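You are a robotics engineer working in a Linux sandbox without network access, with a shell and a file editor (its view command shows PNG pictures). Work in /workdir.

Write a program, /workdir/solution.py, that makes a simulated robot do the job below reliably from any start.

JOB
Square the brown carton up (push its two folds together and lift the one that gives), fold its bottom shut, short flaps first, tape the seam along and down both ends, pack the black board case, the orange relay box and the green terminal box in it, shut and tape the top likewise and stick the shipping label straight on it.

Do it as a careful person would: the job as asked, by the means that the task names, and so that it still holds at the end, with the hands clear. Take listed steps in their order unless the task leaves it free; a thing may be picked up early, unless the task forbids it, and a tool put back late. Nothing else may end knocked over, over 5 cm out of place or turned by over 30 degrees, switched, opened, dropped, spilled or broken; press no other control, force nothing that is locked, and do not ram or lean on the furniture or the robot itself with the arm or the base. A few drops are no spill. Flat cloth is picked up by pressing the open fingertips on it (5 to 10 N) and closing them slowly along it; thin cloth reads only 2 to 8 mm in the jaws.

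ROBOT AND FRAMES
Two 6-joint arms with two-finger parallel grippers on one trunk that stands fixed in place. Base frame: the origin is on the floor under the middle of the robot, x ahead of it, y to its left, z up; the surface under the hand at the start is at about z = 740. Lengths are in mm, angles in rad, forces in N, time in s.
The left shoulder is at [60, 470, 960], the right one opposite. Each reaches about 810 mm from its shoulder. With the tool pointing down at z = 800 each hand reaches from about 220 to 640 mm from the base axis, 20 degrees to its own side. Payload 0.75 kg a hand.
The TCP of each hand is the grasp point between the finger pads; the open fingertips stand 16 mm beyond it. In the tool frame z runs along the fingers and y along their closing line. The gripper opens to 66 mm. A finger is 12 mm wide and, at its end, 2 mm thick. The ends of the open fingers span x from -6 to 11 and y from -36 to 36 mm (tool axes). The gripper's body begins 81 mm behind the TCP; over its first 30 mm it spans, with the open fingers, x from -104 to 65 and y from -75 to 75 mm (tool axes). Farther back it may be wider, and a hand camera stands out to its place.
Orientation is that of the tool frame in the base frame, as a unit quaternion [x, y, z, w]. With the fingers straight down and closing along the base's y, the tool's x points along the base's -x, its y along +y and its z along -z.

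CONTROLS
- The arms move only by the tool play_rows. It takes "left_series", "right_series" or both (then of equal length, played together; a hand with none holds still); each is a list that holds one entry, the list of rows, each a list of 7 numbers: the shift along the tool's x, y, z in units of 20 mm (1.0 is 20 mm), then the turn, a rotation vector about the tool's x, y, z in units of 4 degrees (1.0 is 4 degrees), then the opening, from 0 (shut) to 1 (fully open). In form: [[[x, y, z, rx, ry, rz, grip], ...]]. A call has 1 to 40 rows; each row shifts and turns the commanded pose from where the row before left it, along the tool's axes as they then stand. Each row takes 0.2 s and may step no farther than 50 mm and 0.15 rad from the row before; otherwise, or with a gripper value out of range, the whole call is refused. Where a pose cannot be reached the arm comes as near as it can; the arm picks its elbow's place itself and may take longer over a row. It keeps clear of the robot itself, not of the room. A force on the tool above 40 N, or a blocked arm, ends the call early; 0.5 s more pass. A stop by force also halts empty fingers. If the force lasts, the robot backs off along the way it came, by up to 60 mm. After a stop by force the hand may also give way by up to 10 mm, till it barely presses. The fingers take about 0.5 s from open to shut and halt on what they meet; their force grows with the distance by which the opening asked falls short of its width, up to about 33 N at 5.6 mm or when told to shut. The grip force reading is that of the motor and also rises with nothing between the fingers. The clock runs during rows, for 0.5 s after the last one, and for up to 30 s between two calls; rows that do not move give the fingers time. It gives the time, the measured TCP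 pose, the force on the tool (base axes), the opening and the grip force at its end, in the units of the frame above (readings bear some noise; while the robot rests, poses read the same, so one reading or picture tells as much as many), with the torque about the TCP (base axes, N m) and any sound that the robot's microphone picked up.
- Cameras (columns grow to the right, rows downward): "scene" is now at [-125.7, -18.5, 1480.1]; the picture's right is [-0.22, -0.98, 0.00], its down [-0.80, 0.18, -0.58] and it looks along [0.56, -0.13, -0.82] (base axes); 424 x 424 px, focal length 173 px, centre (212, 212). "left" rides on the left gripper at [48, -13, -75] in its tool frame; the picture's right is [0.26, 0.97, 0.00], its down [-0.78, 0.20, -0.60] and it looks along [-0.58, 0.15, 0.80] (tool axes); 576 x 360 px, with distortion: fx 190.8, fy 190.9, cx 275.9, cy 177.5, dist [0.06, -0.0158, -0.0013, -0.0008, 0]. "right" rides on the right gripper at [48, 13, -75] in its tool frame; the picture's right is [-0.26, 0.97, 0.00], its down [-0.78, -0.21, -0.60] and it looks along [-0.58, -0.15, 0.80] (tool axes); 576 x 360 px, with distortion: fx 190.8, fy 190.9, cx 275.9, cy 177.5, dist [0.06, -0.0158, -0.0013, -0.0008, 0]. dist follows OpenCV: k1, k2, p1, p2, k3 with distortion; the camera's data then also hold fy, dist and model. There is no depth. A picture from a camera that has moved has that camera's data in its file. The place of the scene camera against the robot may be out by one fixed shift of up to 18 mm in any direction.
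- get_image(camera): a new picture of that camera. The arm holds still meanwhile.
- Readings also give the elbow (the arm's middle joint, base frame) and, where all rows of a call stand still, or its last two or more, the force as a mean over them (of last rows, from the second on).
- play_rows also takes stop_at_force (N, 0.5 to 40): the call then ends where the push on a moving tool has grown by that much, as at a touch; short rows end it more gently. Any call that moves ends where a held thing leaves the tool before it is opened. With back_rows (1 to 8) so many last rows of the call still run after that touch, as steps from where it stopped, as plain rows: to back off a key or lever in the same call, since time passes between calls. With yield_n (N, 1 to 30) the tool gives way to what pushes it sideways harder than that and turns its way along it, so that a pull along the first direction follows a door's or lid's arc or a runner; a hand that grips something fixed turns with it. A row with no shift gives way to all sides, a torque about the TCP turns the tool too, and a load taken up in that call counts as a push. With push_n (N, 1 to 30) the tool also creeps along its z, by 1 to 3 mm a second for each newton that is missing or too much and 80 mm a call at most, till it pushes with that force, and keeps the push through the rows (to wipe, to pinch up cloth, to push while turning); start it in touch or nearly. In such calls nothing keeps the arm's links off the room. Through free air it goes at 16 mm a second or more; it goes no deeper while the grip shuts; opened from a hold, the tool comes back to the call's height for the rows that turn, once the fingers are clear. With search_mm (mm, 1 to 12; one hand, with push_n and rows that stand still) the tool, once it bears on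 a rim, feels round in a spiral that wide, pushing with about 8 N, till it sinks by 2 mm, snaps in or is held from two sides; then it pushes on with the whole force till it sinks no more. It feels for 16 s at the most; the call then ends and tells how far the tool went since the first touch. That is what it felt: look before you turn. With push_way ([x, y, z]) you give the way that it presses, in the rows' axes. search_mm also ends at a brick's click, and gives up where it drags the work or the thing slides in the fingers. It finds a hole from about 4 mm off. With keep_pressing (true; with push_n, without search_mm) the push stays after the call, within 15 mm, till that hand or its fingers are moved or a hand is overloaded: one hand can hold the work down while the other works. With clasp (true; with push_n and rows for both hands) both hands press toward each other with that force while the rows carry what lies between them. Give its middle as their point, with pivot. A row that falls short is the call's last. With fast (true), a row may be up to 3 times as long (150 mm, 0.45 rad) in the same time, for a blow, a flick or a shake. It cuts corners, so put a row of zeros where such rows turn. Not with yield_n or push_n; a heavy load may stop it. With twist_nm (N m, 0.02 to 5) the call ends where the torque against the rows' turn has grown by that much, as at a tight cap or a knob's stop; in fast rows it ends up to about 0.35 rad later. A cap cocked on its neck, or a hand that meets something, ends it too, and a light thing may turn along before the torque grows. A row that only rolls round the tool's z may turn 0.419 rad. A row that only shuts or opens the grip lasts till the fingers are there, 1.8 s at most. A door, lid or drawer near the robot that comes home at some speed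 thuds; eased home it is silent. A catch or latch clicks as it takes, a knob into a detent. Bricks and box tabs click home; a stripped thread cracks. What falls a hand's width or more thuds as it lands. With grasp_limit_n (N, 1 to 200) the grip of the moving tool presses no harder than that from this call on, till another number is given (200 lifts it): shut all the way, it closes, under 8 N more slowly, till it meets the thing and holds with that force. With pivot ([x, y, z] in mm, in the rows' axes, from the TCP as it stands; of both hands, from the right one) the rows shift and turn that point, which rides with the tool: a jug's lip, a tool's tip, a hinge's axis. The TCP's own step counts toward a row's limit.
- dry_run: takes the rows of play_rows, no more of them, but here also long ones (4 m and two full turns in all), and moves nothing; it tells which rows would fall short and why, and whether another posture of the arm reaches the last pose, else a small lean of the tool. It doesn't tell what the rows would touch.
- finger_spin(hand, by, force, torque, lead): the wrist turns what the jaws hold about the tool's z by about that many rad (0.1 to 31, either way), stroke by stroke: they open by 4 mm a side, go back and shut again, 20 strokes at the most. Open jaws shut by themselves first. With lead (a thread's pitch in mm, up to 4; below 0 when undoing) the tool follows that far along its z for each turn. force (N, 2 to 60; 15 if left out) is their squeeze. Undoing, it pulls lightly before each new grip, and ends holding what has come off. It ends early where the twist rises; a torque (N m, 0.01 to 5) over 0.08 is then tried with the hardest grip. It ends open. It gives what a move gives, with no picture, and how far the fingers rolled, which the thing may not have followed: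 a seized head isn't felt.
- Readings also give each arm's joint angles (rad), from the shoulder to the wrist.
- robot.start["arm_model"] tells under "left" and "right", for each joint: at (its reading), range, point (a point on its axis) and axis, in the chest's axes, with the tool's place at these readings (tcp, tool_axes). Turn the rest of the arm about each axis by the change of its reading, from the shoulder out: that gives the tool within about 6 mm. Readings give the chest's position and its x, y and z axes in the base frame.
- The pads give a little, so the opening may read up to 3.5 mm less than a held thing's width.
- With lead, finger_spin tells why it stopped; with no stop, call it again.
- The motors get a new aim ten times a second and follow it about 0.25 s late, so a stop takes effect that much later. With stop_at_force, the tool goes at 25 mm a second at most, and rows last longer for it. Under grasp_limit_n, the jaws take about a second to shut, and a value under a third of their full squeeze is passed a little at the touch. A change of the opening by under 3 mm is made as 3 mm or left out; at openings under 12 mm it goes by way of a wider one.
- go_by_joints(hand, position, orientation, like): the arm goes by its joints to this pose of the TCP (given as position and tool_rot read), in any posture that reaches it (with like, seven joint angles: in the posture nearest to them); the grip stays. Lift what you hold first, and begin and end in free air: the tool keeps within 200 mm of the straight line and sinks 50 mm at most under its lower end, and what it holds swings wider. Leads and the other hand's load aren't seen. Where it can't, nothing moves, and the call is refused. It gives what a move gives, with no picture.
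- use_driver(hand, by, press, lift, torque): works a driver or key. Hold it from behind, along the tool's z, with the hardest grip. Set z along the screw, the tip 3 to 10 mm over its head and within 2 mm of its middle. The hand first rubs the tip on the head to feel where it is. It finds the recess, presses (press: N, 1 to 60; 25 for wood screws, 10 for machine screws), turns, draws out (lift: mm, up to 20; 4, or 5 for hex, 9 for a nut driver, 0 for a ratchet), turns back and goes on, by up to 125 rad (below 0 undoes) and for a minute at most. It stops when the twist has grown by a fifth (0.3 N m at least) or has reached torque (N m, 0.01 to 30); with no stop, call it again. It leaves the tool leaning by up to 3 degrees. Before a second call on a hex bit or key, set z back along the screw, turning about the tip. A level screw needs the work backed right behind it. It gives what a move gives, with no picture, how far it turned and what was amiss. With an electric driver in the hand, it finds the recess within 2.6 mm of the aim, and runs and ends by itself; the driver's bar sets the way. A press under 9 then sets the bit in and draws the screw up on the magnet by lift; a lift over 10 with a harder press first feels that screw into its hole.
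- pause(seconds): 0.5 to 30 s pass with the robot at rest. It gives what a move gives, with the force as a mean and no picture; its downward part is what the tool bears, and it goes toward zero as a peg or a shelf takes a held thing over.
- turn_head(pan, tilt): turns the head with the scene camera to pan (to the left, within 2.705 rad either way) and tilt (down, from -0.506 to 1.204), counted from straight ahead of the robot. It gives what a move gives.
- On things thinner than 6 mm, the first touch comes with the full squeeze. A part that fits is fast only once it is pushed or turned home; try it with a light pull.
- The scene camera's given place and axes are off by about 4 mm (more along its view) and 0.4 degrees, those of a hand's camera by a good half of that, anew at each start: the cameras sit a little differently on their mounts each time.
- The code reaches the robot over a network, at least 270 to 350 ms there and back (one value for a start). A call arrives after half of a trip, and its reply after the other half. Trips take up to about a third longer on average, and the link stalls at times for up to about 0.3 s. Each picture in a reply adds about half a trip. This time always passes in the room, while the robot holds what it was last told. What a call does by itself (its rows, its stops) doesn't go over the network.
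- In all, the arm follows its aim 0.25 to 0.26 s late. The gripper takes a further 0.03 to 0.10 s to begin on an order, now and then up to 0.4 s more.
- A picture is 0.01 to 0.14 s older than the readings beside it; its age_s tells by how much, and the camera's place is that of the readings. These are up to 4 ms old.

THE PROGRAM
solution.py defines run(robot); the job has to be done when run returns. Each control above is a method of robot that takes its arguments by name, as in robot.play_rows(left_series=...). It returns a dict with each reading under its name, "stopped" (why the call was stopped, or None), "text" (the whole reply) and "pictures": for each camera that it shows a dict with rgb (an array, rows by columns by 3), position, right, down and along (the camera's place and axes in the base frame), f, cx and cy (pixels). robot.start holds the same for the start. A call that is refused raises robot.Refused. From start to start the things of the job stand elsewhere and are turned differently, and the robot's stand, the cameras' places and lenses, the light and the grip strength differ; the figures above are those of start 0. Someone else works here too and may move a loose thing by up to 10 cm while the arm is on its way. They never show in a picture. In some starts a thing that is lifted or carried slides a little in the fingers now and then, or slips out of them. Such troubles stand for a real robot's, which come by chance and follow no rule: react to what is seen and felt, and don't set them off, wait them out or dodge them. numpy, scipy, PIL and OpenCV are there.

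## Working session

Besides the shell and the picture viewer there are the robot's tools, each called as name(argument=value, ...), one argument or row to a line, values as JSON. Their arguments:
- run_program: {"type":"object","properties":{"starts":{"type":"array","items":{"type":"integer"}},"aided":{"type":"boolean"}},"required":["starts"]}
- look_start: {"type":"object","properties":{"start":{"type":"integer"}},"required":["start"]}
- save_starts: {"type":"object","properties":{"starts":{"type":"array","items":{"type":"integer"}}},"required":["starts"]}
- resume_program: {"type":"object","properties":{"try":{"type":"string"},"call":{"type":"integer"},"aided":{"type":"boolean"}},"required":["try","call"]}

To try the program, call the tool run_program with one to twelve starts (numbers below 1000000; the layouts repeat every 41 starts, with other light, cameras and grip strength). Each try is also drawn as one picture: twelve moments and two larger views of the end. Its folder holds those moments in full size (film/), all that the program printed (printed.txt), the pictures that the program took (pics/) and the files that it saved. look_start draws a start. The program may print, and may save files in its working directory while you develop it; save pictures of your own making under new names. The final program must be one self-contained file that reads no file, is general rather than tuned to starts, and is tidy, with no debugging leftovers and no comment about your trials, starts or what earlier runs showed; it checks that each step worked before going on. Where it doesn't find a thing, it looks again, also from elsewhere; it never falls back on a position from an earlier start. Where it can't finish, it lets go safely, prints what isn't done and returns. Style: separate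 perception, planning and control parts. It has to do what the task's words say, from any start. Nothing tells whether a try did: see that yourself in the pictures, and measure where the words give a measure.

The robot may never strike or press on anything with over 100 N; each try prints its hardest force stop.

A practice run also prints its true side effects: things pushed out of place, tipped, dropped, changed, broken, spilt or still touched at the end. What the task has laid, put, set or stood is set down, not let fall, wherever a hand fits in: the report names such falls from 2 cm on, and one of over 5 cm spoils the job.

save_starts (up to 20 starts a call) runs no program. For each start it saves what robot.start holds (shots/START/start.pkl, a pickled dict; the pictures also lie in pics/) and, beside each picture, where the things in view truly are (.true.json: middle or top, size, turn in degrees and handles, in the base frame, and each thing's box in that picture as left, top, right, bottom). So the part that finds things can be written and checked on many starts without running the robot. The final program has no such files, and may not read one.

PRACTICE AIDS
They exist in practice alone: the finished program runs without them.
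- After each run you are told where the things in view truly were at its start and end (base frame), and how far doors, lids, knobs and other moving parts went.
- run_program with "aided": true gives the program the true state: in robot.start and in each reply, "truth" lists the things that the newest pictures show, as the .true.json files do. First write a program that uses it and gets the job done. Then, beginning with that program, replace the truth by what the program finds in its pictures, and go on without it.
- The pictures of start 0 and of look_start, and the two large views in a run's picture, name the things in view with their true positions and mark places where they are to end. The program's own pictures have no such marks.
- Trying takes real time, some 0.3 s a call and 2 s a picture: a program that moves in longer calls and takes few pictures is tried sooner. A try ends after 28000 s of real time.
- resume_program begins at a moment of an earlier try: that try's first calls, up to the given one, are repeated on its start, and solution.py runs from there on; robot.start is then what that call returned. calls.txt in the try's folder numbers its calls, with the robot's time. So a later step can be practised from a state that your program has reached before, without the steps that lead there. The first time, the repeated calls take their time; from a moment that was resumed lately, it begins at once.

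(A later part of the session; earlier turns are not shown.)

```bash
cd /workdir && cat src/control.py src/eyes.py src/hands.py
```

```text
# ---------------------------------------------------------------- control: the soft arms
SAG = np.radians(vec(0, 0.15, 0.125, 0.42, 0.1, 0))         # rad a joint gives per N m of the arm's weight
DRAG = np.radians(vec(0.09, 0.15, 0.35, 0.18, 0.2, 0.22))   # rad a joint trails its aim, by friction
LOAD_DRAG = np.radians(vec(0, 0.088, 0, 0, 0, 0))           # and that much more per N m
GIVE = np.radians(vec(0.75, 0.22, 0.14, 0.55, 0.3, 0))      # rad a joint gives per N m of a push


class Arm:
    """One arm: where it truly is, and what must be commanded to bring it to a true pose."""

    def __init__(self, hand, reading):
        self.hand = hand
        self.zero = np.zeros(6)        # the true joint angles less the read ones
        self.trim = np.zeros(6)        # the learnt rest of the tracking error
        self.read(reading)
        self.opening = min(OPEN, self.gap)
        self.stand()

    def read(self, reading):
        self.q_read = np.delete(np.array(reading[self.hand + "_joint angles"], float), 2)
        self.gap = reading[self.hand + "_finger_gap"]

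    def stand(self):
        """Take the place where the arm stands for its goal; what the robot aims at is then only roughly known."""
        self.goal, self.push = self.q, NO_PUSH
        self.heading = np.zeros(6)     # the way each joint last went
        self.aim, self.exact = tool_pose(self.hand, self.q_read), False

    def calibrate(self, zero):
        self.goal, self.zero = self.goal + zero - self.zero, zero

    @property
    def q(self):
        return self.q_read + self.zero

    @property
    def pose(self):
        return tool_pose(self.hand, self.q)

    @property
    def target(self):
        return tool_pose(self.hand, self.goal)

    def holds(self, width):
        return max(width / 3, width - 5) < self.gap < width + 5

    def command(self, q, push):
        """Take q as the next goal, pushing with that force there, and give the pose to command for it."""
        self.heading = np.clip(self.heading + (q - self.goal) / np.radians(0.15), -1, 1)
        self.goal, self.push = q, push
        torques = weight_torques(self.hand, q)
        lead = (DRAG + LOAD_DRAG * np.abs(torques)) * self.heading - SAG * torques - self.trim
        lead += GIVE * joint_torques(self.hand, q, [(5, self.target @ (12 * Z), push)])
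        return tool_pose(self.hand, q - self.zero + lead)

    def learn(self):
        """Take the present miss into the trim, so that the next command makes it good."""
        miss = self.q - self.goal
        large = np.abs(miss) > np.radians(0.07)
        self.trim = np.clip(self.trim + miss * large, -0.06, 0.06)
        self.heading = np.where(large, -np.sign(miss), self.heading)


class Rig:
    """Both arms and the cameras."""

    def __init__(self, robot):
        self.robot = robot
        self.arms = {hand: Arm(hand, robot.start) for hand in HANDS}
        self.mounts = dict.fromkeys(HANDS + ("scene",), Pose())     # a camera's true pose in the frame given for it

    def call(self, name, **arguments):
        try:
            reply = getattr(self.robot, name)(**arguments)
        except self.robot.Refused as refusal:
            raise Trouble(f"{name} was refused: {refusal}") from None
        if "left_position" in reply:
            for arm in self.arms.values():
                arm.read(reply)
        if reply.get("stopped") or "short by" in reply["text"]:
            for hand, arm in self.arms.items():
                if hand + "_series" in arguments or arguments.get("hand") == hand:
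                    arm.stand()
            raise Trouble(f"a move ended early: {reply.get('stopped') or 'it was out of reach'}")
        return reply

    def look(self, camera):
        return View(self.call("get_image", camera=camera)["pictures"][camera], self.mounts[camera], self.arms.get(camera))

    def play(self, paths, rest=0):
        """Run equally long lists of (joint angles, opening, push), easing into the end, and rest for some rows."""
        aims = [[(self.arms[hand].command(q, push), opening) for q, opening, push in path] for hand, path in paths.items()]
        arms, steps, rows = [self.arms[hand] for hand in paths], list(zip(*aims)), {hand: [] for hand in paths}
        for step in steps:
            size = np.max([vec(*arm.aim.gap(pose)) / (48, 8.2) for arm, (pose, _) in zip(arms, step)])
            shares = [1 / left for left in range(int(size) + 1, 0, -1)]
            if step is steps[-1]:
                shares[-1:] = [0.55, 0.67] * int(size > 0.03) + [1] * (1 + rest)
            for arm, (pose, opening) in zip(arms, step):
                for share in shares:
                    via = arm.aim.toward(pose, share)
                    shift = arm.aim.inv() @ via
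                    rows[arm.hand].append(np.r_[shift.p / 20, np.degrees(rotvec(shift.R)) / 4, opening / OPEN].round(9).tolist())
                    arm.aim, arm.opening = via, opening
        for first in range(0, len(rows[arms[0].hand]), 40):
            self.call("play_rows", **{hand + "_series": [series[first:first + 40]] for hand, series in rows.items()})

    def move(self, left=None, right=None, pace=20, turn=5, rest=0, settle=False, holds=None):
        """Go in straight lines through waypoints, at most pace mm and turn degrees a row.

        A waypoint is a pose, an opening, a force to push with, or a tuple of these. Then the hands may settle;
        and holds is the width of what the right hand, or else the left one, has to have in its fingers."""
        ways, paths = {}, {}
        for arm, way in zip(self.arms.values(), (left, right)):
            if way is not None:
                now = (arm.target, arm.opening, arm.push)
                ways[arm.hand], paths[arm.hand] = [now] + waypoints(way, *now), [(arm.goal,)]
        for i in range(max(map(len, ways.values())) - 1):
            legs = {hand: (way[min(i, len(way) - 1)], way[min(i + 1, len(way) - 1)]) for hand, way in ways.items()}
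            count = 1 + int(np.max([vec(*a[0].gap(b[0]), np.linalg.norm(b[2] - a[2])) / (pace, turn, 3)
                                    for a, b in legs.values()]) - 1e-3)
            for hand, ((start, _, before), (end, opening, push)) in legs.items():
                for share in np.arange(1, count + 1) / count:
                    q = solve_arm(hand, start.toward(end, share), paths[hand][-1][0])
                    if joint_room(q) < 0:
                        raise Trouble(f"the {hand} arm cannot reach {end.p.round()}")
                    paths[hand].append((q, opening, before + share * (push - before)))
        self.play({hand: path[1:] for hand, path in paths.items()}, rest)
        if settle:
            self.settle(*ways)
        holder = self.arms[list(ways)[-1]]
        if holds and not holder.holds(holds):
            raise Trouble(f"the {holder.hand} fingers read {holder.gap:.0f} mm instead of {holds:.0f} mm")

    def settle(self, *hands):
        """Make good what the soft joints fall short of the goal; only in free air."""
        for _ in range(3):
            off = [arm for arm in map(self.arms.get, hands) if (vec(*arm.pose.gap(arm.target)) > (1.5, 0.75)).any()]
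            for arm in off:
                arm.learn()
            if off:
                self.play({arm.hand: [(arm.goal, arm.opening, arm.push)] for arm in off})

    def swing(self, hand, way, rest=0):
        """Go by the joints through a list of joint angles; rows cannot pass a straight wrist."""
        arm = self.arms[hand]
        arm.trim = np.zeros(6)
        self.play({hand: [(q, arm.opening, NO_PUSH) for a, b in zip([arm.goal] + way, way)
                          for q in np.linspace(a, b, int(np.abs((b - a) * JOINT_PACE).max()) + 2)[1:]]}, rest)

    def jump(self, hand, q):
        """Go to nearby joint angles by the robot's own way; after that, its aim is known exactly."""
        arm = self.arms[hand]
        moved = copy.copy(arm)
        aim = moved.command(q, NO_PUSH)
        self.call("go_by_joints", hand=hand, position=aim.p.tolist(), orientation=Rotation.from_matrix(aim.R).as_quat().tolist(),
                  like=np.insert(q - arm.zero, 2, 0).tolist())
        arm.goal, arm.heading, arm.push, arm.aim, arm.exact = q, moved.heading, NO_PUSH, aim, True
# ---------------------------------------------------------------- control: looking
THINGS = (FEEDER, GUN) + BOXES


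class Eyes:
    """Takes pictures and keeps what is known of the bench up to date with them."""

    def __init__(self, rig, world):
        self.rig, self.world = rig, world

    def seeing(self, view, *wanted):
        """The view, knowing that the arms and all known things but the wanted ones may stand in its way."""
        view = copy.copy(view)
        view.hidden = self.world.blocks(*wanted)
        for hand, arm in self.rig.arms.items():
            view.hidden += finger_blocks(arm.pose, arm.gap) if hand == view.camera else arm_blocks(hand, arm.q, arm.gap)
            view.hidden += self.world.load(hand, arm.pose, *wanted)
        return view

    def views(self, cameras, *wanted):
        return [self.seeing(self.rig.look(camera), *wanted) for camera in cameras]

    def flat_carton(self, view):
        """Search a view of the whole bench for the flat carton."""
        carton, likeness = search_carton(self.seeing(view, Carton), Carton(np.zeros(3)), *WHOLE_BENCH, np.arange(-180, 0, 8.0))
        if likeness > 0.55:
            self.world.carton = carton
        return likeness > 0.55

    def calibrate(self, views):
        """Learn the joints' zeros and the cameras' mounts from views of the flat carton, and which way round that lies."""
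        parts, flat, agreements = calibrate(views, self.world.carton)
        close = [view for view in views if view.camera != "scene"]
        if slot_darkness(close, other_way_round(flat)) > slot_darkness(close, flat):
            parts, flat, agreements = calibrate(views, other_way_round(flat))
        if np.percentile(agreements, 15) < 0.5:
            raise Trouble("the views of the flat carton do not agree")
        for camera, (zero, self.rig.mounts[camera]) in parts.items():
            if camera in HANDS:
                self.rig.arms[camera].calibrate(zero)
        self.world.carton = flat

    def bench(self):
        self.world.map = BenchMap(*self.views(["scene"]), points_on(self.world.blocks(Carton)))

    def carton(self, view, guesses, give=5.0):
        """Find the carton in a view, near one of the states that it may be in."""
        view = self.seeing(view, Carton)

        def starts():
            yield from guesses
            for guess in guesses:
                yield search_carton(view, guess, guess.place[:2], NEARBY, guess.place[2] + np.arange(-48, 49, 8))[0]

        (carton, _), agree = choose((fit_carton([view], start, give) for start in starts()), lambda fit: fit[1], 0.7)
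        if agree > 0.5:
            self.world.carton = carton
        return agree > 0.5

    def thing(self, view, shape):
        """Find a thing on the bench in a view: near where it was, else anywhere."""
        view, last, bench = self.seeing(view, shape), self.world.places.get(shape), self.world.map
        regions = BENCH_PARTS if last is None else [(last.p[:2], NEARBY)] + BENCH_PARTS
        finds = (search_thing(view, shape, *region) for region in regions)
        found, likeness = choose((find for find in finds if not bench or bench.free(find[0].p[None]) > -10), lambda find: find[1], 0.77)
        if likeness > 0.72:
            fitted, agree = fit_thing([view], shape, found[0])
            self.world.places[shape] = fitted if agree > 0.5 else found[0]
        return likeness > 0.72

    def closely(self, shape, hand):
        """Whether a hand's camera shows a thing about where it was; it is then known more exactly."""
        pose, agree = fit_thing(self.views([hand], shape), shape, self.world.places[shape])
        if agree > 0.55:
            self.world.places[shape] = pose
        return agree > 0.55

    def gun_grip(self):
        """The right tool's pose on the gun in its fingers."""
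        own = self.rig.look("right").coarse()
        grip, agree = fit_gun_grip(self.views(["scene", "left"], GUN) + [own], self.rig.arms["right"].pose, self.world.loads["right"][1])
        if agree > 0.35:
            self.world.loads["right"] = GUN, grip
        return self.world.loads["right"][1]

    def share(self, camera, points, paint, *wanted):
        return share_of(self.views([camera], *wanted), points, paint)
# ---------------------------------------------------------------- control: moving through the room
LOW_THINGS = block((200, -1500, 600), (1100, 600, BENCH + 60))          # what may lie on the bench unseen
FAR_THINGS = block((600, -1500, 600), (1100, 600, BENCH + 270))         # and stand at its back


class Hands:
    """Takes the arms through plans, and through free air to where those begin."""

    def __init__(self, rig, world):
        self.rig, self.world, self.arms = rig, world, rig.arms

    def obstacles(self, hand):
        other = self.arms["left" if hand == "right" else "right"]
        return (FURNITURE + [LOW_THINGS, self.world.map.leaflet if self.world.map else FAR_THINGS] + self.world.blocks()
                + arm_blocks(other.hand, other.goal, other.gap) + self.world.load(other.hand, other.target))

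    def travel(self, hand, q, margin=25, rest=0):
        arm, blocks = self.arms[hand], self.obstacles(hand)
        skin = np.vstack([hand_points(arm.gap)] + [points_on([item]) for item in self.world.load(hand, Pose())])
        if arm.goal[4] * q[4] < 0:
            self.rig.swing(hand, find_route(hand, arm.goal, hub(arm.goal), skin, blocks, margin))
            self.rig.jump(hand, hub(q))
        self.rig.swing(hand, find_route(hand, arm.goal, q, skin, blocks, margin), rest)

    def park(self, *hands):
        for arm in map(self.arms.get, hands):
            if not np.allclose(arm.goal, PARK, atol=0.1):
                self.travel(arm.hand, PARK, 40)
            if not arm.exact:
                self.rig.jump(arm.hand, PARK + 0.05 * np.eye(6)[4])

    def approach(self, plan, hands=HANDS):
        """Bring the hands to where a plan begins, in postures that last through it."""
        hands = [hand for hand in hands if course(plan[:1], hand)]
        for hand in hands:
            (path, room), opening = follow_plan(hand, plan), course(plan, hand)[0][1]
            if room <= 0:
                raise Trouble(f"the {hand} arm cannot reach all the way")
            if hand not in self.world.loads and opening != self.arms[hand].opening:
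                self.rig.move(**{hand: opening})
            self.travel(hand, path[0])
        self.rig.settle(*hands)

    def perform(self, plan):
        for stage in plan:
            self.rig.move(**stage)

    def run(self, plan):
        self.approach(plan)
        self.perform(plan[1:])

    def point_camera(self, hand, points, eye):
        """Show some points to a free hand's camera, from near that eye; whether that can be done."""
        q = viewpoint(hand, self.arms[hand].goal, points, eye, self.obstacles(hand))
        if q is not None:
            self.rig.move(**{hand: OPEN})
            self.travel(hand, q, rest=1)
        return q is not None

    def back_off(self, hand, mm=60):
        """Stop pushing, open the fingers a little if they hold something, and draw the hand back."""
        arm = self.arms[hand]
        if arm.gap > arm.opening + 1:
            self.rig.move(**{hand: (arm.gap + 27, NO_PUSH)}, rest=1)
        self.world.loads.pop(hand, None)
        ways = ([arm.target.backed(15 * share), arm.target.backed(mm * share).shifted(mm * (1 - share) * Z)] for share in (1, 0.5, 0))
        way, _ = choose(ways, lambda way: joint_room(solve_arm(hand, way[-1], arm.goal)), 0.02)
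        self.rig.move(**{hand: [(way[0], NO_PUSH), way[1]]}, pace=10)
```

```bash
cd /workdir && cat src/job.py
```

```text
# ---------------------------------------------------------------- control: the job
class Job:
    """The steps of the job. Each looks first, so that it can be tried again from whatever state a failure has left."""

    def __init__(self, robot):
        self.rig, self.world = Rig(robot), World()
        self.eyes, self.hands = Eyes(self.rig, self.world), Hands(self.rig, self.world)
        self.left, self.right = self.rig.arms.values()
        self.layout = None
        self.gun_home = self.gun_rest = None       # where the gun belongs, and where it rests while the job lasts
        self.gun_roll = 0
        self.taken_from = None                     # where the box in a hand came from

    def steps(self):
        return ([("find the carton and learn the arms", self.calibrate), ("find the other things", self.survey),
                 ("square the carton up", self.square_up), ("stand it bottom up", self.stand_up),
                 ("fold its bottom shut", self.shut), ("tape its bottom", self.tape), ("turn it over", self.turn_over),
                 ("open it wide", self.open_wide)] + [(f"pack the {box.name}", functools.partial(self.pack, box)) for box in BOXES]
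                + [("fold its top shut", self.shut), ("tape its top", self.tape), ("put the tape gun back", self.put_gun_back),
                   ("stick the label on", self.stick_label), ("clear the hands", lambda: self.hands.park(*HANDS))])

    def run(self):
        steps = self.steps()
        for index, (_, step) in enumerate(steps):
            try:
                self.persist(step, "right", "left")
            except Trouble:
                return print("Not done:", "; ".join(what for what, _ in steps[index:]))
        print("The carton is packed, taped and labelled.")

    def persist(self, action, *hands, tries=4):
        """Try an action till it works; after each failure these hands let go and withdraw."""
        for left in reversed(range(tries)):
            try:
                return action()
            except Trouble as trouble:
                print("Trouble:", trouble)
                for way_out, hand in itertools.chain(*(((self.unload, hand), (self.hands.back_off, hand)) for hand in hands),
                                                     ((self.hands.park, hand) for hand in hands)):
                    with contextlib.suppress(Trouble):
                        way_out(hand)
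                if not left:
                    raise

    def unload(self, hand):
        """Set down what a hand still holds."""
        shape, grip = self.world.loads.get(hand, (None, None))
        if shape is GUN and self.right.holds(22):
            self.rig.move(right=(self.right.target.shifted(60 * Z), GUN_WEIGHT), pace=8)
            self.lay_gun_down()
        elif shape in BOXES and self.rig.arms[hand].holds(shape.size[1]):
            self.rig.move(**{hand: self.rig.arms[hand].target.shifted(50 * Z)}, pace=10)
            self.set_box_down(hand, shape, self.taken_from)

    # ---- looking for things
    def find(self, name, spot, hands):
        """Look till spot(view) has found it: with the scene camera, again with these hands out of the way, then with theirs."""
        if spot(self.rig.look("scene")):
            return
        self.hands.park(*hands)
        if spot(self.rig.look("scene")):
            return
        for hand in hands:
            for aside in (0, 250, 450):
                middle = vec(450, -100 - SENSE[hand] * aside, BENCH)
                if (self.hands.point_camera(hand, middle + lattice((-130, 130, 2), (-130, 130, 2), (0, 0, 1)), middle + vec(-60, 0, 330))
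                        and spot(self.rig.look(hand))):
                    return
            self.hands.park(hand)
        raise Trouble(f"the {name} is not to be seen")

    def idle(self):
        """The hands that neither hold nor press anything."""
        return [hand for hand, arm in self.rig.arms.items()
                if not (hand in self.world.loads or arm.push.any() or arm.gap > arm.opening + 1)]

    def find_thing(self, shape):
        self.find(shape.name, lambda view: self.eyes.thing(view, shape), self.idle())
        return self.world.places[shape]

    def find_carton(self, *guesses, give=5.0):
        guesses = guesses or [self.world.carton]
        self.world.carton = guesses[0]
        self.find("carton", lambda view: self.eyes.carton(view, guesses, give), self.idle())
        return self.world.carton

    def aim(self, planner, look):
        """Go to where a plan begins and look again, till what it is for is seen where the plan has it. Gives the plan."""
        plan = planner()
        for _ in range(4):
            self.hands.approach(plan)
            look()
            plan = planner()
            if all((vec(*self.rig.arms[hand].target.gap(course(plan, hand)[0][0])) < (20, 12)).all() for hand in HANDS if hand in plan[0]):
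                return plan
        raise Trouble("a thing does not stay in its place")

    def aim_at(self, shape, hand, planner):
        return self.aim(lambda: planner(self.world.places[shape]), lambda: self.eyes.closely(shape, hand) or self.find_thing(shape))

    def aim_at_carton(self, planner):
        return self.aim(lambda: planner(self.world.carton), self.find_carton)

    def calibrate(self):
        self.hands.park(*HANDS)
        self.find("flat carton", self.eyes.flat_carton, HANDS)
        views = self.eyes.views(["scene"], Carton)
        for hand in HANDS:
            for q in calibration_postures(hand, self.world.carton, self.hands.obstacles(hand)):
                self.hands.travel(hand, q, margin=50, rest=1)
                views += self.eyes.views([hand], Carton)
            self.hands.park(hand)
        self.eyes.calibrate(views)

    def survey(self):
        self.find_carton()
        for shape in THINGS:
            self.find_thing(shape)
        self.hands.park(*HANDS)
        self.eyes.bench()
        self.layout = Layout(self.world)

    # ---- small things
    def pick_box(self, hand, box, grip):
        """Take a box with that grip, or the same from its other end if it has been turned."""
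        first = self.world.places[box]

        def planner(pose):
            self.taken_from = pose @ Pose(R=rot(Z, 180 * int(pose.R[:, 0] @ first.R[:, 0] < 0)))
            if grasp_merit(hand, self.taken_from @ grip, self.world.blocks(box)) < -0.5:
                raise Trouble(f"the {box.name} is out of the {hand} hand's reach")
            return plan_picking(hand, box, self.taken_from, grip)

        self.hands.perform(self.aim_at(box, hand, planner))
        self.world.loads[hand] = box, grip
        del self.world.places[box]

    def set_box_down(self, hand, box, goal):
        self.hands.run(plan_placing(hand, box, goal, self.world.loads[hand][1]))
        del self.world.loads[hand]
        self.world.places[box] = goal

    def move_box(self, box, choose_move, good):
        """Move a box, from hand to hand if need be, till its place is good."""
        for _ in range(4):
            if good(self.find_thing(box)):
                return
            move = choose_move()
            if move is None:
                break
            hand, grip, goal = move
            self.pick_box(hand, box, grip)
            self.set_box_down(hand, box, goal)
            self.hands.park(hand)
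        raise Trouble(f"there is no good place for the {box.name}")

    def make_room(self, cloud):
        """Move the gun and the boxes out of a cloud of points."""
        if room_for(GUN, self.find_thing(GUN), cloud) < 12:
            self.slide_gun(self.layout.choose_gun_rest(self.world.places[GUN], np.vstack([cloud, self.layout.taken])))
        for box in sorted((box for box in BOXES if box in self.world.places), key=lambda box: -self.world.places[box].p[1]):
            self.persist(lambda: self.move_box(box, lambda: self.layout.choose_parking(box, cloud),
                                               lambda pose: room_for(box, pose, cloud) > 10), *HANDS, tries=3)

    def grasp_gun(self, planner):
        """The plan for a move of the gun, with the hand at its beginning."""
        plan = self.aim_at(GUN, "right", planner)
        self.gun_home = self.gun_home or self.world.places[GUN]
        return plan

    def slide_gun(self, goal):
        for _ in range(3):
            mm, degrees = self.find_thing(GUN).gap(goal)
            if mm < 15 and degrees < 6:
                return
            self.hands.perform(self.grasp_gun(lambda gun: plan_gun_sliding(gun, goal)))
            self.world.places[GUN] = goal
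            self.hands.park("right")
        raise Trouble("the tape gun does not slide to its place")

    def take_gun(self):
        self.slide_gun(self.layout.choose_gun_rest(self.find_thing(GUN), self.layout.taken))
        self.gun_roll, _ = choose_gun_roll(self.world.places[GUN], self.world.carton)
        plan = self.grasp_gun(lambda gun: plan_gun_grasp(gun, self.gun_roll) + plan_gun_lifting(gun, self.world.carton))
        self.hands.perform(plan[:-2])
        self.gun_rest = self.world.places.pop(GUN)
        self.world.loads["right"] = GUN, GUN_GRIP
        self.hands.perform(plan[-2:])

    def lay_gun_down(self):
        grip = self.world.loads["right"][1]
        self.hands.perform(plan_gun_return(self.world.carton, grip, self.gun_rest))
        self.hands.perform(plan_gun_laying(self.gun_rest, self.eyes.gun_grip(), self.gun_roll))
        del self.world.loads["right"]
        self.world.places[GUN] = self.gun_rest

    def put_gun_back(self):
        self.slide_gun(self.gun_home)

    # ---- the carton
    def drag(self):
        """Drag the flat carton to where it can be squared."""
        for _ in range(8):
            flat = self.find_carton()
            if self.layout.suits(flat):
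                return self.make_room(squaring_sweep(flat, self.layout.work))
            plan, goal = self.layout.choose_drag(flat)
            self.make_room(low(sweep(plan), shifting_sweep(flat, flat.place, goal.place)))
            self.hands.approach(plan)
            if self.find_carton().pose.gap(flat.pose)[0] < 15:
                self.hands.perform(plan[1:])
                self.world.carton = goal
            self.hands.park(*HANDS)
        raise Trouble("the flat carton does not come to its place")

    def square_up(self):
        carton = self.world.carton
        carton = self.find_carton(carton, *(carton.but(angle=angle) for angle in (2, 25, 50, 75)), give=10)
        if carton.angle < 10:
            self.drag()
        most = 143 if carton.angle < 55 else min(165, 143 + 1.5 * (88 - carton.angle))

        def planner(carton):
            if carton.angle < 10 and not self.layout.suits(carton):
                raise Trouble("the flat carton has been moved")
            return plan_squaring(carton, most)

        if carton.angle < 76:
            self.hands.perform(self.aim_at_carton(planner))
            self.hands.park("left")
            carton = self.find_carton(squared(self.world.carton), self.world.carton, give=10)
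        if abs(carton.angle - 90) > 14:
            raise Trouble(f"the carton's corner stands at {carton.angle:.0f} degrees")

    def stand_up(self):
        carton = self.world.carton
        standing = carton.but(place=self.layout.work, stance=BOTTOM_UP)
        if self.find_carton(carton, standing).stance == LYING:
            self.hands.perform(self.aim_at_carton(lambda lying: plan_standing(lying, standing)))
            if self.find_carton(standing, carton).stance == LYING:
                raise Trouble("the carton still lies")

    def bring_carton(self, place, *pinch):
        """Take the standing carton by its back flap, unless it is held so already, and bring it to a place."""
        if not self.right.holds(BOARD):
            self.find_carton()
            self.hands.perform(self.aim_at_carton(lambda carton: plan_pinching(carton, *pinch)))
        for _ in range(3):
            carton = self.find_carton()
            goal = carton.but(place=place)
            if (vec(*carton.pose.gap(goal.pose)) < (12, 4)).all():
                return carton
            self.hands.perform(plan_shifting(carton, self.right.target, goal))
            self.world.carton = goal
        raise Trouble("the carton does not come to its place")

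    def shut(self):
        """Fold the upper flaps in, the short ones first; the left hand is left pressing the long ones down."""
        def folded(**flaps):
            upper = dict(zip(("front", "right", "back", "left"), self.world.carton.upper)) | flaps
            return self.find_carton(self.world.carton.but(angle=90, upper=tuple(upper.values())), give=2)

        pinch = (25, 52, 1) if self.world.carton.stance == BOTTOM_UP else (20, 45, -1)
        self.hands.run(plan_left_flap(self.bring_carton(self.layout.work, *pinch)))
        self.hands.back_off("right", 50)
        self.hands.run(plan_right_flap(folded(left=92, back=0), self.left.target))
        self.hands.run(plan_front_flap(folded(right=90, back=38), self.left.target))
        self.hands.run(plan_back_flap(folded(front=90, back=20)))
        self.hands.back_off("right", 90)
        folded(back=90)
        self.check_pressing()

    def check_pressing(self):
        if abs(self.left.pose.p[2] - self.left.target.p[2]) > 15:
            raise Trouble("the flaps do not lie flat")

    def tape(self):
        """Tape down the right end, along the seam and down the left end."""
        if not self.left.push.any():
            self.find_carton(self.world.carton, self.world.carton.but(upper=(45, 80, 45, 80)))
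            self.hands.perform(self.aim_at_carton(plan_holding))
            self.check_pressing()
        self.persist(self.take_gun, "right", tries=3)
        carton = self.find_carton(self.world.carton.but(upper=SHUT_FLAPS), give=2)
        self.hands.perform(plan_taping_end(carton, self.eyes.gun_grip(), RIGHT))
        self.hands.perform(plan_taping_seam(carton, self.eyes.gun_grip(), RIGHT))
        self.hands.back_off("left", 75)
        carton = self.find_carton(give=2)
        self.hands.run(plan_steadying(carton, 62, 18))
        self.hands.perform(plan_taping_seam(carton, self.world.loads["right"][1], LEFT))
        grip = self.eyes.gun_grip()
        self.hands.perform(plan_taping_end(carton, grip, LEFT) + plan_gun_leaving(carton, grip))
        self.hands.back_off("left", 75)
        self.lay_gun_down()
        self.check_tape()

    def check_tape(self):
        carton = self.find_carton(give=2)
        seam, *ends = tape_spots(carton)
        shares = {"seam": self.eyes.share("scene", seam, "tape", Carton)}
        for hand, spots in zip(HANDS, ends):
            if self.hands.point_camera(hand, spots, carton.top @ vec(240 * SENSE[hand], 0, 40)):
                shares[hand + " end"] = self.eyes.share(hand, spots, "tape", Carton)
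        for where, share in shares.items():
            if share < 0.5:
                raise Trouble(f"there is no tape on the {where}")

    def turn_over(self):
        carton = self.world.carton
        if carton.stance == BOTTOM_UP and self.find_carton(carton, turned_over(carton)).stance == BOTTOM_UP:
            self.make_room(turning_sweep(self.world.carton))
            self.hands.perform(self.aim_at_carton(lambda carton: plan_turning(carton, turned_over(carton))))
            if self.find_carton(turned_over(self.world.carton), self.world.carton).stance == BOTTOM_UP:
                raise Trouble("the carton has not turned over")

    def open_wide(self):
        """Bend the front flap out, and bring the carton to where the right hand can reach into it."""
        self.hands.park("left")
        carton = self.world.carton
        if self.find_carton(carton, carton.but(upper=(-32, 0, 0, 0))).upper[FRONT] > -20:
            self.hands.run(plan_splaying(self.bring_carton(self.layout.work, -30, 25, -1)))
            self.world.carton = self.world.carton.but(upper=(-32, 0, 0, 0))
            self.hands.park("left")
        if self.bring_carton(self.layout.pack, -30, 25, -1).upper[FRONT] > -15:
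            raise Trouble("the front flap does not stay out")
        self.hands.back_off("right")

    def pack(self, box):
        def packing(pose):
            return choose_packing_grip(box, pose, self.world.blocks(box) + self.layout.fixed)

        if self.find_carton().pose.gap(self.world.carton.but(place=self.layout.pack).pose)[0] > 30:
            self.open_wide()
        self.move_box(box, lambda: self.layout.choose_handing(box), lambda pose: packing(pose)[1] > 3)
        grip = packing(self.world.places[box])[0]
        self.pick_box("right", box, grip)
        self.hands.perform(self.aim_at_carton(lambda carton: plan_packing(carton, box, grip)))
        del self.world.loads["right"]
        lid = in_carton(self.world.carton, box, grip, SLOTS[box][0], 0, 0) @ (box.size * lattice((-0.3, 0.3, 5), (-0.2, 0.2, 3), (1, 1, 1)))
        if self.eyes.share("right", lid, "print") < 0.3:
            self.hands.park("right")
            if self.eyes.thing(self.rig.look("scene"), box):
                raise Trouble(f"the {box.name} is not in the carton")

    def stick_label(self):
        carton, feeder = self.find_carton(), self.find_thing(FEEDER)
        turn, _ = choose_label_turn(feeder, carton, carton.blocks())
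        plan = self.aim(lambda: plan_label_taking(self.world.places[FEEDER], turn) + plan_label_laying(label_goal(carton), turn),
                        lambda: self.find_thing(FEEDER))
        self.hands.perform(plan[:len(plan_label_taking(feeder, turn))])
        goal = label_goal(self.find_carton())
        plan = plan_label_laying(goal, turn)
        self.hands.approach(plan, ["right"])
        self.hands.perform(plan)
        self.hands.run(plan_steadying(self.world.carton, -45, 12))
        self.hands.perform(plan_label_pressing(goal))
        self.hands.back_off("left")


def run(robot):
    Job(robot).run()
```

```bash
cd /workdir && cat src/dev.py; ls v; cat v/audit.py; cat v/aud; cat v/lib.py; cat v/ed.py
```

```text
# ---------------------------------------------------------------- dev only
import pickle, glob, os, io, time, traceback, builtins
np.set_printoptions(precision=1,suppress=True,linewidth=200)
SHAPES={s.name:s for s in THINGS+(LABEL,)}
TRUE_NAME={GUN:'blue tape gun'}
class _P(pickle.Pickler):
    def persistent_id(s,o):
        if isinstance(o,Shape): return ('shape',o.name)
        if isinstance(o,type) and o.__name__ in ('Pose','Carton','Arm','BenchMap','Layout','World'): return ('class',o.__name__)
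class _U(pickle.Unpickler):
    def persistent_load(s,k): return SHAPES[k[1]] if k[0]=='shape' else globals()[k[1]]
def dumps(o): f=io.BytesIO(); _P(f,4).dump(o); return f.getvalue()
def loads(b): return _U(io.BytesIO(b)).load()
def snapshot(job,full=True):
    rest={k:v for k,v in job.__dict__.items() if k not in ('rig','eyes','hands','world','left','right') and not callable(v) and (full or k!='layout')}
    return dumps(({h:a.__dict__ for h,a in job.rig.arms.items()},job.rig.mounts,job.world,rest))
def restore(job,b):
    arms,job.rig.mounts,world,rest=loads(b)
    for h in HANDS: job.rig.arms[h].__dict__.update(arms[h])
    job.world.__dict__.update(world.__dict__); job.__dict__.update(rest)
    if job.layout: job.layout.world=job.world
def run_dir(run):
    ds=glob.glob('/workdir/runs/*'); num=lambda d:int(os.path.basename(d).split('_')[0])
    if '_' in run and not run.startswith('_'): a,b=run.split('_'); return [d for d in ds if num(d)==int(a) and d.endswith('_start'+b.replace('start',''))][0]
    if run.startswith('_'): ds=[d for d in ds if d.endswith('_start'+run[1:])]
    elif run!='last': ds=[d for d in ds if num(d)==int(run)]
    return max(ds,key=num)
def records(run,upto=10**9):
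    """all records of a run, with those of the runs it was resumed from"""
    f=open(run_dir(run)+'/calls.pkl','rb')
    try:
        while 1:
            r=pickle.load(f)
            if r[0]=='parent': yield from records(r[2],min(upto,r[1]))
            elif r[1]>upto: return
            else: yield r
    except (EOFError,pickle.UnpicklingError): pass
LOG=None
def log(*a): builtins.print(*a,file=LOG,flush=True)
I_=lambda v:'('+' '.join('%.0f'%x for x in v)+')'
class Tap:
    def __init__(s,robot,start,old={},n=0):
        s.robot,s.start,s.old,s.n=robot,start,old,n; s.Refused=robot.Refused if robot else RuntimeError
        s.out=open('calls.pkl','wb') if robot else open(os.devnull,'wb'); s.warned=False; s.reply=None
    def put(s,*r): pickle.dump(r,s.out); s.out.flush()
    def __getattr__(s,name):
        def f(**kw):
            s.reply=None
            if s.n+1 in s.old:
                n0,k0,r=s.old.pop(s.n+1) if s.robot else s.old[s.n+1]
                if n0!=name or k0.get('camera')!=kw.get('camera'): raise SystemExit('replay: call %d is %s, was %s'%(s.n+1,name,n0))
                for k in kw:
                    if not s.warned and k.endswith('series') and (k not in k0 or np.shape(kw[k])!=np.shape(k0[k]) or np.abs(np.array(kw[k])-k0[k]).max()>.02): log('! replay differs from call',s.n+1); s.warned=True
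                kw=k0
            elif s.robot is None: raise SystemExit('end of record')
            else: r=getattr(s.robot,name)(**kw)
            s.n+=1; s.put('call',s.n,name,kw,r); s.reply=r
            return r
        return f
def true_carton(T,seen):
    A=[];B=[]
    for n,v in (('front bottom flap',-X),('front top flap',X),('back bottom flap',X),('back top flap',-X),('left wall',-Y),('back wall',-Y)):
        n='brown carton '+n
        if n in seen: A.append(v); B.append(T[n]['axis'])
    if 'brown carton' not in seen or len(A)<2 or np.linalg.matrix_rank(A)<2: return None
    R=Rotation.align_vectors(B,A)[0].as_matrix(); th=T['brown carton left wall']['now']; F=Pose(vec(*T['brown carton']['centre'])+1.6*R[:,2],R)
    return F,Pose(F@vec(75*np.cos(np.radians(th)),0,75*np.sin(np.radians(th))),R),th
def instrument(job,tap):
    rig,eyes,W=job.rig,job.eyes,job.world; T={}; said={}; S=dict(seen=set(),t=0)
    def state():
        o=''
        for n in sorted(S['seen']):
            t=T[n]
            if 'now' in t and n not in('brown carton back wall','brown carton right wall') and abs(t['now']-said.get(n,0))>(1.5 if 'wall' in n else 3): said[n]=t['now']; o+=' '+''.join(w[0] for w in n.split()[2:-1]).upper()+('w=%.0f' if 'wall' in n else '=%.0f')%t['now']
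            if 'now' not in t and 'centre' in t and 'yaw' in t:
                v=np.r_[t['centre'],t['yaw'],t.get('tilt',0)]
                if np.abs(v-said.get(n,0)).max()>2.5 and not (n=='blue tape gun' and 'right' in W.loads): o+=' |%s %s y%d t%s'%(n.split()[-1 if n[:2] in('br','sh','la') or 'gun' in n else 0],I_(t['centre']),t['yaw'],t.get('tilt')); said[n]=v
        return o
    call0=rig.call
    def call(name,**kw):
        targets={h:a.target for h,a in rig.arms.items()}
        try: return call0(name,**kw)
        finally:
            r=tap.reply
            if r:
                for t in r.get('truth') or []: T[t['name']]=t
                S['seen']={t['name'] for t in r.get('truth') or []}; S['t']=r.get('time_s',S['t'])
                extra=[l for l in r['text'].split('\n') if not l.startswith(('time_s','left_','right_','chest','head','left joints','right joints','stops so far','stopped in'))] if name!='get_image' else []
                o='#%d'%tap.n+(' '+kw['camera'] if name=='get_image' else ' J' if name!='play_rows' else '')
                for h,a in rig.arms.items():
                    if h+'_series' in kw or kw.get('hand')==h:
                        m=a.pose; o+=' %s%s e%s%.0f'%(h[0].upper(),I_(m.p),I_(m.p-targets[h].p),m.gap(targets[h])[1])+(' F%s'%I_(r[h+'_wrist_force']) if a.push.any() or r['stopped'] else '')+(' g%.1f'%a.gap if a.gap>a.opening+.8 else '')
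                log(('!' if extra or r['stopped'] else '')+o+state(),*[e[:160] for e in extra],(r['stopped'] or '')[:70])
    rig.call=call
    def told(name,args,r):
        if name in('carton','flat_carton','calibrate'):
            c=W.carton; o='' if c is None else '%s %s a%.0f %s'%({LYING:'ly',BOTTOM_UP:'bu',UPRIGHT:'up'}[c.stance],I_(c.place),c.angle,I_(c.upper)); t=true_carton(T,S['seen'])
            if t and c: F,B,th=t; o+=' err%s a%.0f'%(I_(np.r_[(c.pose.p-B.p),wrap(c.place[2]-place_of(B)[2])]),th)
            if name=='calibrate': o+=' '+' '.join(I_(10*np.degrees(a.zero)) for a in rig.arms.values())+I_(rig.mounts['scene'].p)
            return o
        if name in('thing','closely'):
            sh=[a for a in args if isinstance(a,Shape)][0]; p=W.places.get(sh); n=TRUE_NAME.get(sh,sh.name); o=sh.name.split()[0]
            if p: o+=I_(place_of(p))
            if p and n in S['seen']: d=place_of(p)-vec(*T[n]['centre'][:2],T[n]['yaw']+90*(sh is FEEDER)); d[2]=wrap(d[2],sh.period); o+=' err'+I_(d)
            return o
        if name=='gun_grip': d=r.inv()@GUN_GRIP; return I_(d.p)+I_(np.degrees(rotvec(d.R)))
        if name=='bench': return 'near %.0f left %.0f leaflet %s'%(W.map.near,W.map.left,I_(W.map.leaflet[0].p))
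        return ' '.join(a for a in args if isinstance(a,str))
    scores=[]
    def scored(name):
        g=globals()[name]; g=getattr(g,'plain',g)
        def w(*a,**k): r=g(*a,**k); scores.append('%s%.2f'%(name[0],r[1])); return r
        w.plain=g; globals()[name]=w
    for name in ('search','fit_carton','fit_thing','fit_gun_grip'): scored(name)
    def watch(name):
        g=getattr(eyes,name)
        def w(*a,**k):
            n0=tap.n; before=snapshot(job,False); t0=time.process_time(); scores.clear(); r=g(*a,**k)
            tap.put('eye',tap.n,name,n0,dumps(([x.camera if isinstance(x,View) else None if name=='calibrate' else x for x in a],k)),before,snapshot(job,False),bool(a) and isinstance(a[0],View))
            log('*%d %s'%(tap.n,name),told(name,a,r),'' if r is True or r is None or isinstance(r,Pose) else 'NO' if r is False or r is np.False_ else '' if r is np.True_ else np.round(r,2) if np.ndim(r)==0 and not isinstance(r,Carton) else '',*scores,'%.0fs'%(time.process_time()-t0) if time.process_time()-t0>2 else ''); return r
        setattr(eyes,name,w)
    for name in vars(Eyes):
        if name not in('seeing','views') and not name.startswith('_'): watch(name)
    def say(*a): builtins.print(*a,'(#%d)'%tap.n); log('!',*a)
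    globals()['print']=say; job.T,job.S=(lambda:T),(lambda:S)
    return S
def dev_run(robot,run=None,step=0,call=None,stop=None,tap=None):
    """run from the beginning of a step of an earlier try, replaying up to call"""
    global LOG
    LOG=open('log.txt','w') if robot else None
    state=None
    if run:
        old={}
        for r in records(run,call if call is not None else 10**9):
            if r[0]=='start': start=r[2]
            if r[0]=='step' and r[2]==step: n,state=r[1],r[3]; old={}; 
            if r[0]=='call' and state and (call is not None or robot is None): old[r[1]]=r[2:]
        tap=Tap(robot,start,old,n); tap.put('parent',n,run)
    else: tap=Tap(robot,robot.start); tap.put('start',0,robot.start)
    job=Job(tap); S=instrument(job,tap)
    if state: restore(job,state)
    steps=job.steps()
    def marked(i,what,f):
        first=[True]
        def w():
            if first: first.pop(); tap.put('step',tap.n,i,snapshot(job))
            log('@%d %s (#%d, %.0f s, cpu %.0f)'%(i,what,tap.n,S['t'],time.process_time()))
            if i==stop: raise SystemExit
            try: f()
            except Trouble:
                log('! at',' < '.join('%s:%d'%(x.name,x.lineno) for x in traceback.extract_tb(__import__('sys').exc_info()[2])[::-1] if x.name not in('w','call'))[:170]); raise
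            if i==1: log('* layout',*(I_(getattr(job.layout,k)) for k in('flat','work','pack')))
        return what,w
    job.steps=lambda:[marked(i,*s) for i,s in enumerate(steps)][step:]
    try: globals().get('experiment',Job.run)(job)
    except SystemExit as e: log('! exit',e)
    except Exception: log('!',traceback.format_exc()); raise
    log('@end (#%d, %.0f s, cpu %.0f)'%(tap.n,S['t'],time.process_time()))
    return job
a.png
a1.py
a2.py
a3.py
a4.py
a5.py
a6.py
aud
audit.py
b.png
c2.py
c3.py
c4.py
c5.py
cal_016_start17.pkl
cal_016_start34.pkl
calls.py
cam.py
dry.py
ed.py
fit0.py
fit1.py
kin_fit.py
lay.py
lay2.py
layouts.pkl
lib.py
mklay.py
mont.py
parts17.pkl
parts34.pkl
q1.py
q2.py
q3.py
q4.py
q5.py
show.py
t10.py
t11.py
t12.py
t13.py
t14.py
t15.py
t4.py
t5.py
t6.py
t7.py
t8.py
t9.py
top.py
track.py
track2.py
track3.py
truth.py
zoom.py
import sys; sys.path.insert(0,'/workdir/v')
import lib; from lib import *
import traceback
NAMES={'label feeder':FEEDER,'blue tape gun':GUN,**{b.name:b for b in BOXES}}
_Rig=Rig
class IdealRig(Rig):
    def __init__(s,robot): _Rig.__init__(s,robot); s.rows=0; s.worst={}; s.step=''
    def note(s,k,v):
        k=(s.step,k); s.worst[k]=min(s.worst.get(k,1e9),v)
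    def play(s,paths,rest=0):
        for h,path in paths.items():
            a=s.arms[h]; s.rows+=(len(path)+rest+5)/len(paths); o=s.arms['left' if h=='right' else 'right']
            for q,op,push in path[::-3]:
                s.note('ease '+h,ease(q)*100)
                skin=np.vstack([hand_points(max(op,a.gap))]+[points_on([i]) for i in s.world.load(h,Pose())])
                for shape,pose in s.world.places.items():
                    if tool_pose(h,q).gap(pose)[0]<500 and shape is not s.target: s.note(shape.name.split()[0]+' '+h,clearances(h,q,skin,placed(pose,shape.hull)).min()+5)
                if s.world.map: s.note('leaflet '+h,clearances(h,q,skin,[s.world.map.leaflet]).min()+5)
                s.note('stand '+h,clearances(h,q,skin,FURNITURE[1:]).min())
                if abs(push).max()>3: s.note('q3 '+h,np.degrees(q[2])-45)
            a.goal=a.q_read=q=path[-1][0]; a.opening=path[-1][1]; a.push=path[-1][2]
            if a.opening>0 or not getattr(a,'held',0): a.gap=a.opening; a.held=0
    def move(s,holds=None,**k):
        if holds: a=s.arms['right' if k.get('right') is not None else 'left']; a.held=a.gap=holds
        _Rig.move(s,holds=holds,**k)
    def jump(s,h,q): a=s.arms[h]; a.goal=a.q_read=q; a.exact=True; s.rows+=10
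    def look(s,c): s.rows+=3
class IdealEyes(Eyes):
    def views(s,*a): return []
    def flat_carton(s,v): s.world.carton=Carton(s.flat); return True
    def calibrate(s,v): pass
    def bench(s):
        S=s.S; hid=s.world.blocks()
        for h in HANDS: hid+=arm_blocks(h,np.delete(np.array(S[h+'_joint angles']),2),66)
        s.world.map=BenchMap(View(S['pictures']['scene'],hidden=hid),points_on(s.world.blocks(Carton)))
    def carton(s,v,guesses,give=5): s.world.carton=guesses[0]; return True
    def thing(s,v,shape):
        if shape not in s.world.places: s.world.places[shape]=s.true[shape]
        return True
    def closely(s,shape,h): s.rig.target=shape; return True
    def gun_grip(s): return GUN_GRIP
    def share(s,*a): return 1
LAY=pickle.load(open('/workdir/v/layouts.pkl','rb'))
Rig,Eyes=IdealRig,IdealEyes
def layout_of(n):
    flat,P=LAY[n][:2]; return None,{sh:resting(*P[sh.name]) for sh in NAMES.values()},flat
def plot(job,cloud=None):
    W=job.world; im=np.full((600,1300,3),255,np.uint8); px=lambda p:np.c_[400-p[:,1],780-p[:,0]].astype(np.int32)
    def poly(b,c):
        for pose,half in b: cv2.polylines(im,[cv2.convexHull(px(pose@(CORNERS*half)))],True,c,1)
    if job.layout:
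        for p in job.layout.taken if cloud is None else cloud:
            if p[2]<830: cv2.circle(im,tuple(map(int,px(p[None])[0])),2,(255,0,0) if p[2]<785 else (255,190,190),-1)
    poly(W.blocks(),(0,0,0)); poly([W.map.leaflet],(0,0,255)); cv2.polylines(im,[px(vec(W.map.near,W.map.left,0)+np.array([(600,0,0),(0,0,0),(0,-1400,0.)]))],False,(0,160,0),2)
    return cv2.resize(im,None,fx=.5,fy=.5,interpolation=cv2.INTER_AREA)
def audit(n,verbose=False,skip_cal=True):
    S=start(n); T,true,flat=layout_of(n)
    for shape in NAMES.values():
        if shape not in true: print(n,'missing',shape.name); true[shape]=resting(600,300,0) if shape is not GUN else resting(470,-600,0)
    lib.Rig,lib.Eyes=IdealRig,IdealEyes; lib.print=lambda *a:None
    job=Job(types.SimpleNamespace(start=S)); rig=job.rig; rig.world=job.world; rig.target=None; e=job.eyes; e.S,e.T,e.true,e.flat=S,T,true,flat
    ev=[]; t0=time.time()
    def spy(o,name,f):
        g=getattr(o,name)
        def w(*a,**k): r=g(*a,**k); ev.append(f(r,*a)); return r
        setattr(o,name,w)
    I=lambda v:'(%s)'%' '.join('%.0f'%x for x in v)
    spy(job,'set_box_down',lambda r,h,b,g:'%s:%s%s'%(b.name[0],h[0].upper(),I(place_of(g))))
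    spy(job,'grasp_gun',lambda r,p:'G'+I(place_of(job.world.places[GUN]))+(str(job.gun_roll) if len(r)==6 else 's'))
    spy(job.hands,'park',lambda *a:setattr(rig,'target',None) or '')
    for name,step in job.steps():
        rig.step=name.split()[0]+name[-3:]; t1=time.time()
        try:
            if skip_cal and name.startswith('find the carton'): job.hands.park(*HANDS); e.flat_carton(None)
            else:
                if 'label' in name: rig.target=FEEDER
                step()
        except Trouble as tr:
            ev.append('FAIL %s: %s'%(name,tr))
            if verbose: traceback.print_exc()
            break
        if name.startswith('find the other'):
            L=job.layout; ev.append(' '.join(k+I(getattr(L,k)) for k,d in (('flat',FLAT_SPOT),('work',WORK_SPOT),('pack',PACK_SPOT)) if (getattr(L,k)!=d).any()))
            spy(L,'choose_drag',lambda r,f:'D'+''.join(h[0] for h in HANDS if h in r[0][0]))
        if verbose: print(name,'%.1f s cpu'%(time.time()-t1),rig.rows/5)
    print(n,I(flat),'%.0fs cpu%.0f'%(rig.rows/5,time.time()-t0),*[x for x,_ in itertools.groupby(x for x in ev if x)],'|',*['%s/%s=%.0f'%(*k,v) for k,v in rig.worst.items() if v<(3 if not verbose else 15) and k[1]!="stand right"],flush=True)
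    return job
if __name__=='__main__':
    ims=[plot(audit(int(n),len(sys.argv)==2)) for n in sys.argv[1:]]
    if len(ims)<9: tile(ims,min(2,len(ims)))
#!/bin/bash
cd /workdir; n=$#; h=$(( (n+1)/2 ))
(timeout 560 python3 v/audit.py ${@:1:$h} > /tmp/a1.txt 2>&1 & [ $n -gt 1 ] && timeout 560 python3 v/audit.py ${@:$((h+1))} > /tmp/a2.txt 2>&1; wait)
cat /tmp/a1.txt /tmp/a2.txt | sed -E 's/ [bog]:L\(3[2-6][05] -[35][05] (155|-25)\)//g; s/G\([^)]*\)(s|[0-9]+)/G\1/g; s/ (Gs )?G12//g; s/ Gs \|/ |/' | cut -c1-260
import sys; sys.path.insert(0,'/workdir/v')
from truth import truth
import pickle,glob,time,types
for _f in open('/workdir/src/ORDER').read().split()+['dev']: exec(compile(open('/workdir/src/%s.py'%_f).read(),_f,'exec'))
def save(im,n='/workdir/v/a.png'): cv2.imwrite(n,im[:,:,::-1])
def start(s): return pickle.load(open(f'/workdir/shots/{s}/start.pkl','rb'))
def overlay(v,painted,k=1.5,reach=4,spacing=6.):
    k=k*(3 if v.camera=='scene' else 1); im=cv2.resize(v.rgb.clip(0,255).astype(np.uint8),None,fx=k,fy=k,interpolation=cv2.INTER_CUBIC); px=lambda u:tuple(int(round(x)) for x in (u+.5)*k-.5)
    pts=[]
    for paint in painted:
        o=Outline(painted,paint,v.pose.p,v.hidden,spacing)
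        if not len(o.points): continue
        pts.append(o.points)
        for u in v.project(o.points[(o.points-v.pose.p)@v.pose.R[:,2]>10]): cv2.circle(im,px(u),1,(255,0,0),-1)
        if len(PAINTS[paint])>1:
            uv,_,f,_=find_edges(v,v.pose,o,reach)
            for u in uv[f]: cv2.circle(im,px(u),1,(0,255,0),-1)
    if v.camera=='scene':
        k0=k/3; W,H=int(576*k0),int(360*k0); c=px(v.project(np.vstack(pts).mean(0))) if pts else (W,H); x=int(np.clip(c[0]-W//2,0,im.shape[1]-W)); y=int(np.clip(c[1]-H//2,0,im.shape[0]-H)); im=im[y:y+H,x:x+W]
    return np.ascontiguousarray(im)
def tile(ims,cols,name='/workdir/v/a.png'):
    H=min(i.shape[0] for i in ims); W=min(i.shape[1] for i in ims); ims=[i[:H,:W] for i in ims]
    while len(ims)%cols: ims.append(0*ims[0])
    save(np.vstack([np.hstack(ims[i:i+cols]) for i in range(0,len(ims),cols)]),name)
def looks(run,names=None,calls=None):
    """for each recorded look: (n, name, job as it was before, args, kwargs, truth); the job's robot replays the pictures"""
    pics={}
    for r in records(run):
        if r[0]=='start': start0=r[2]
        if r[0]=='call' and r[2]=='get_image': pics[r[1]]=r[2:]; pics.pop(r[1]-45,None)
        if r[0]=='eye' and (names is None or r[2] in names) and (calls is None or r[1] in calls):
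            _,n,name,n0,args,before,after,view=r; a,k=loads(args); tap=Tap(None,start0,pics,n0-view); job=Job(tap); restore(job,before)
            if view: a[0]=job.rig.look(a[0])
            job.after=loads(after)[2]
            yield n,name,job,a,k,{t['name']:t for t in (pics[n][2].get('truth') or [])} if n in pics else {}
__all__=[k for k in list(globals()) if not k.startswith('__')]
def sub(f,*pairs):
    p='/workdir/src/%s.py'%f; s=open(p).read()
    for a,b in zip(pairs[::2],pairs[1::2]):
        assert s.count(a)==1,(f,s.count(a),a); s=s.replace(a,b)
    open(p,'w').write(s)
def redef(f,head,new):
    """replace the def/class that begins with head (with its indentation) by new"""
    import re
    p='/workdir/src/%s.py'%f; s=open(p).read(); assert s.count('\n'+head)==1,(f,head,s.count('\n'+head)); i=s.index('\n'+head)+1; ind=len(head)-len(head.lstrip())
    m=re.search(r'\n+(?= {0,%d}\S)'%ind,s[i:]); j=i+m.start() if m else len(s.rstrip('\n'))
    s=s[:i]+new.strip('\n')+s[j:] if new else s[:i].rstrip('\n')+s[j:]
    open(p,'w').write(s)
```

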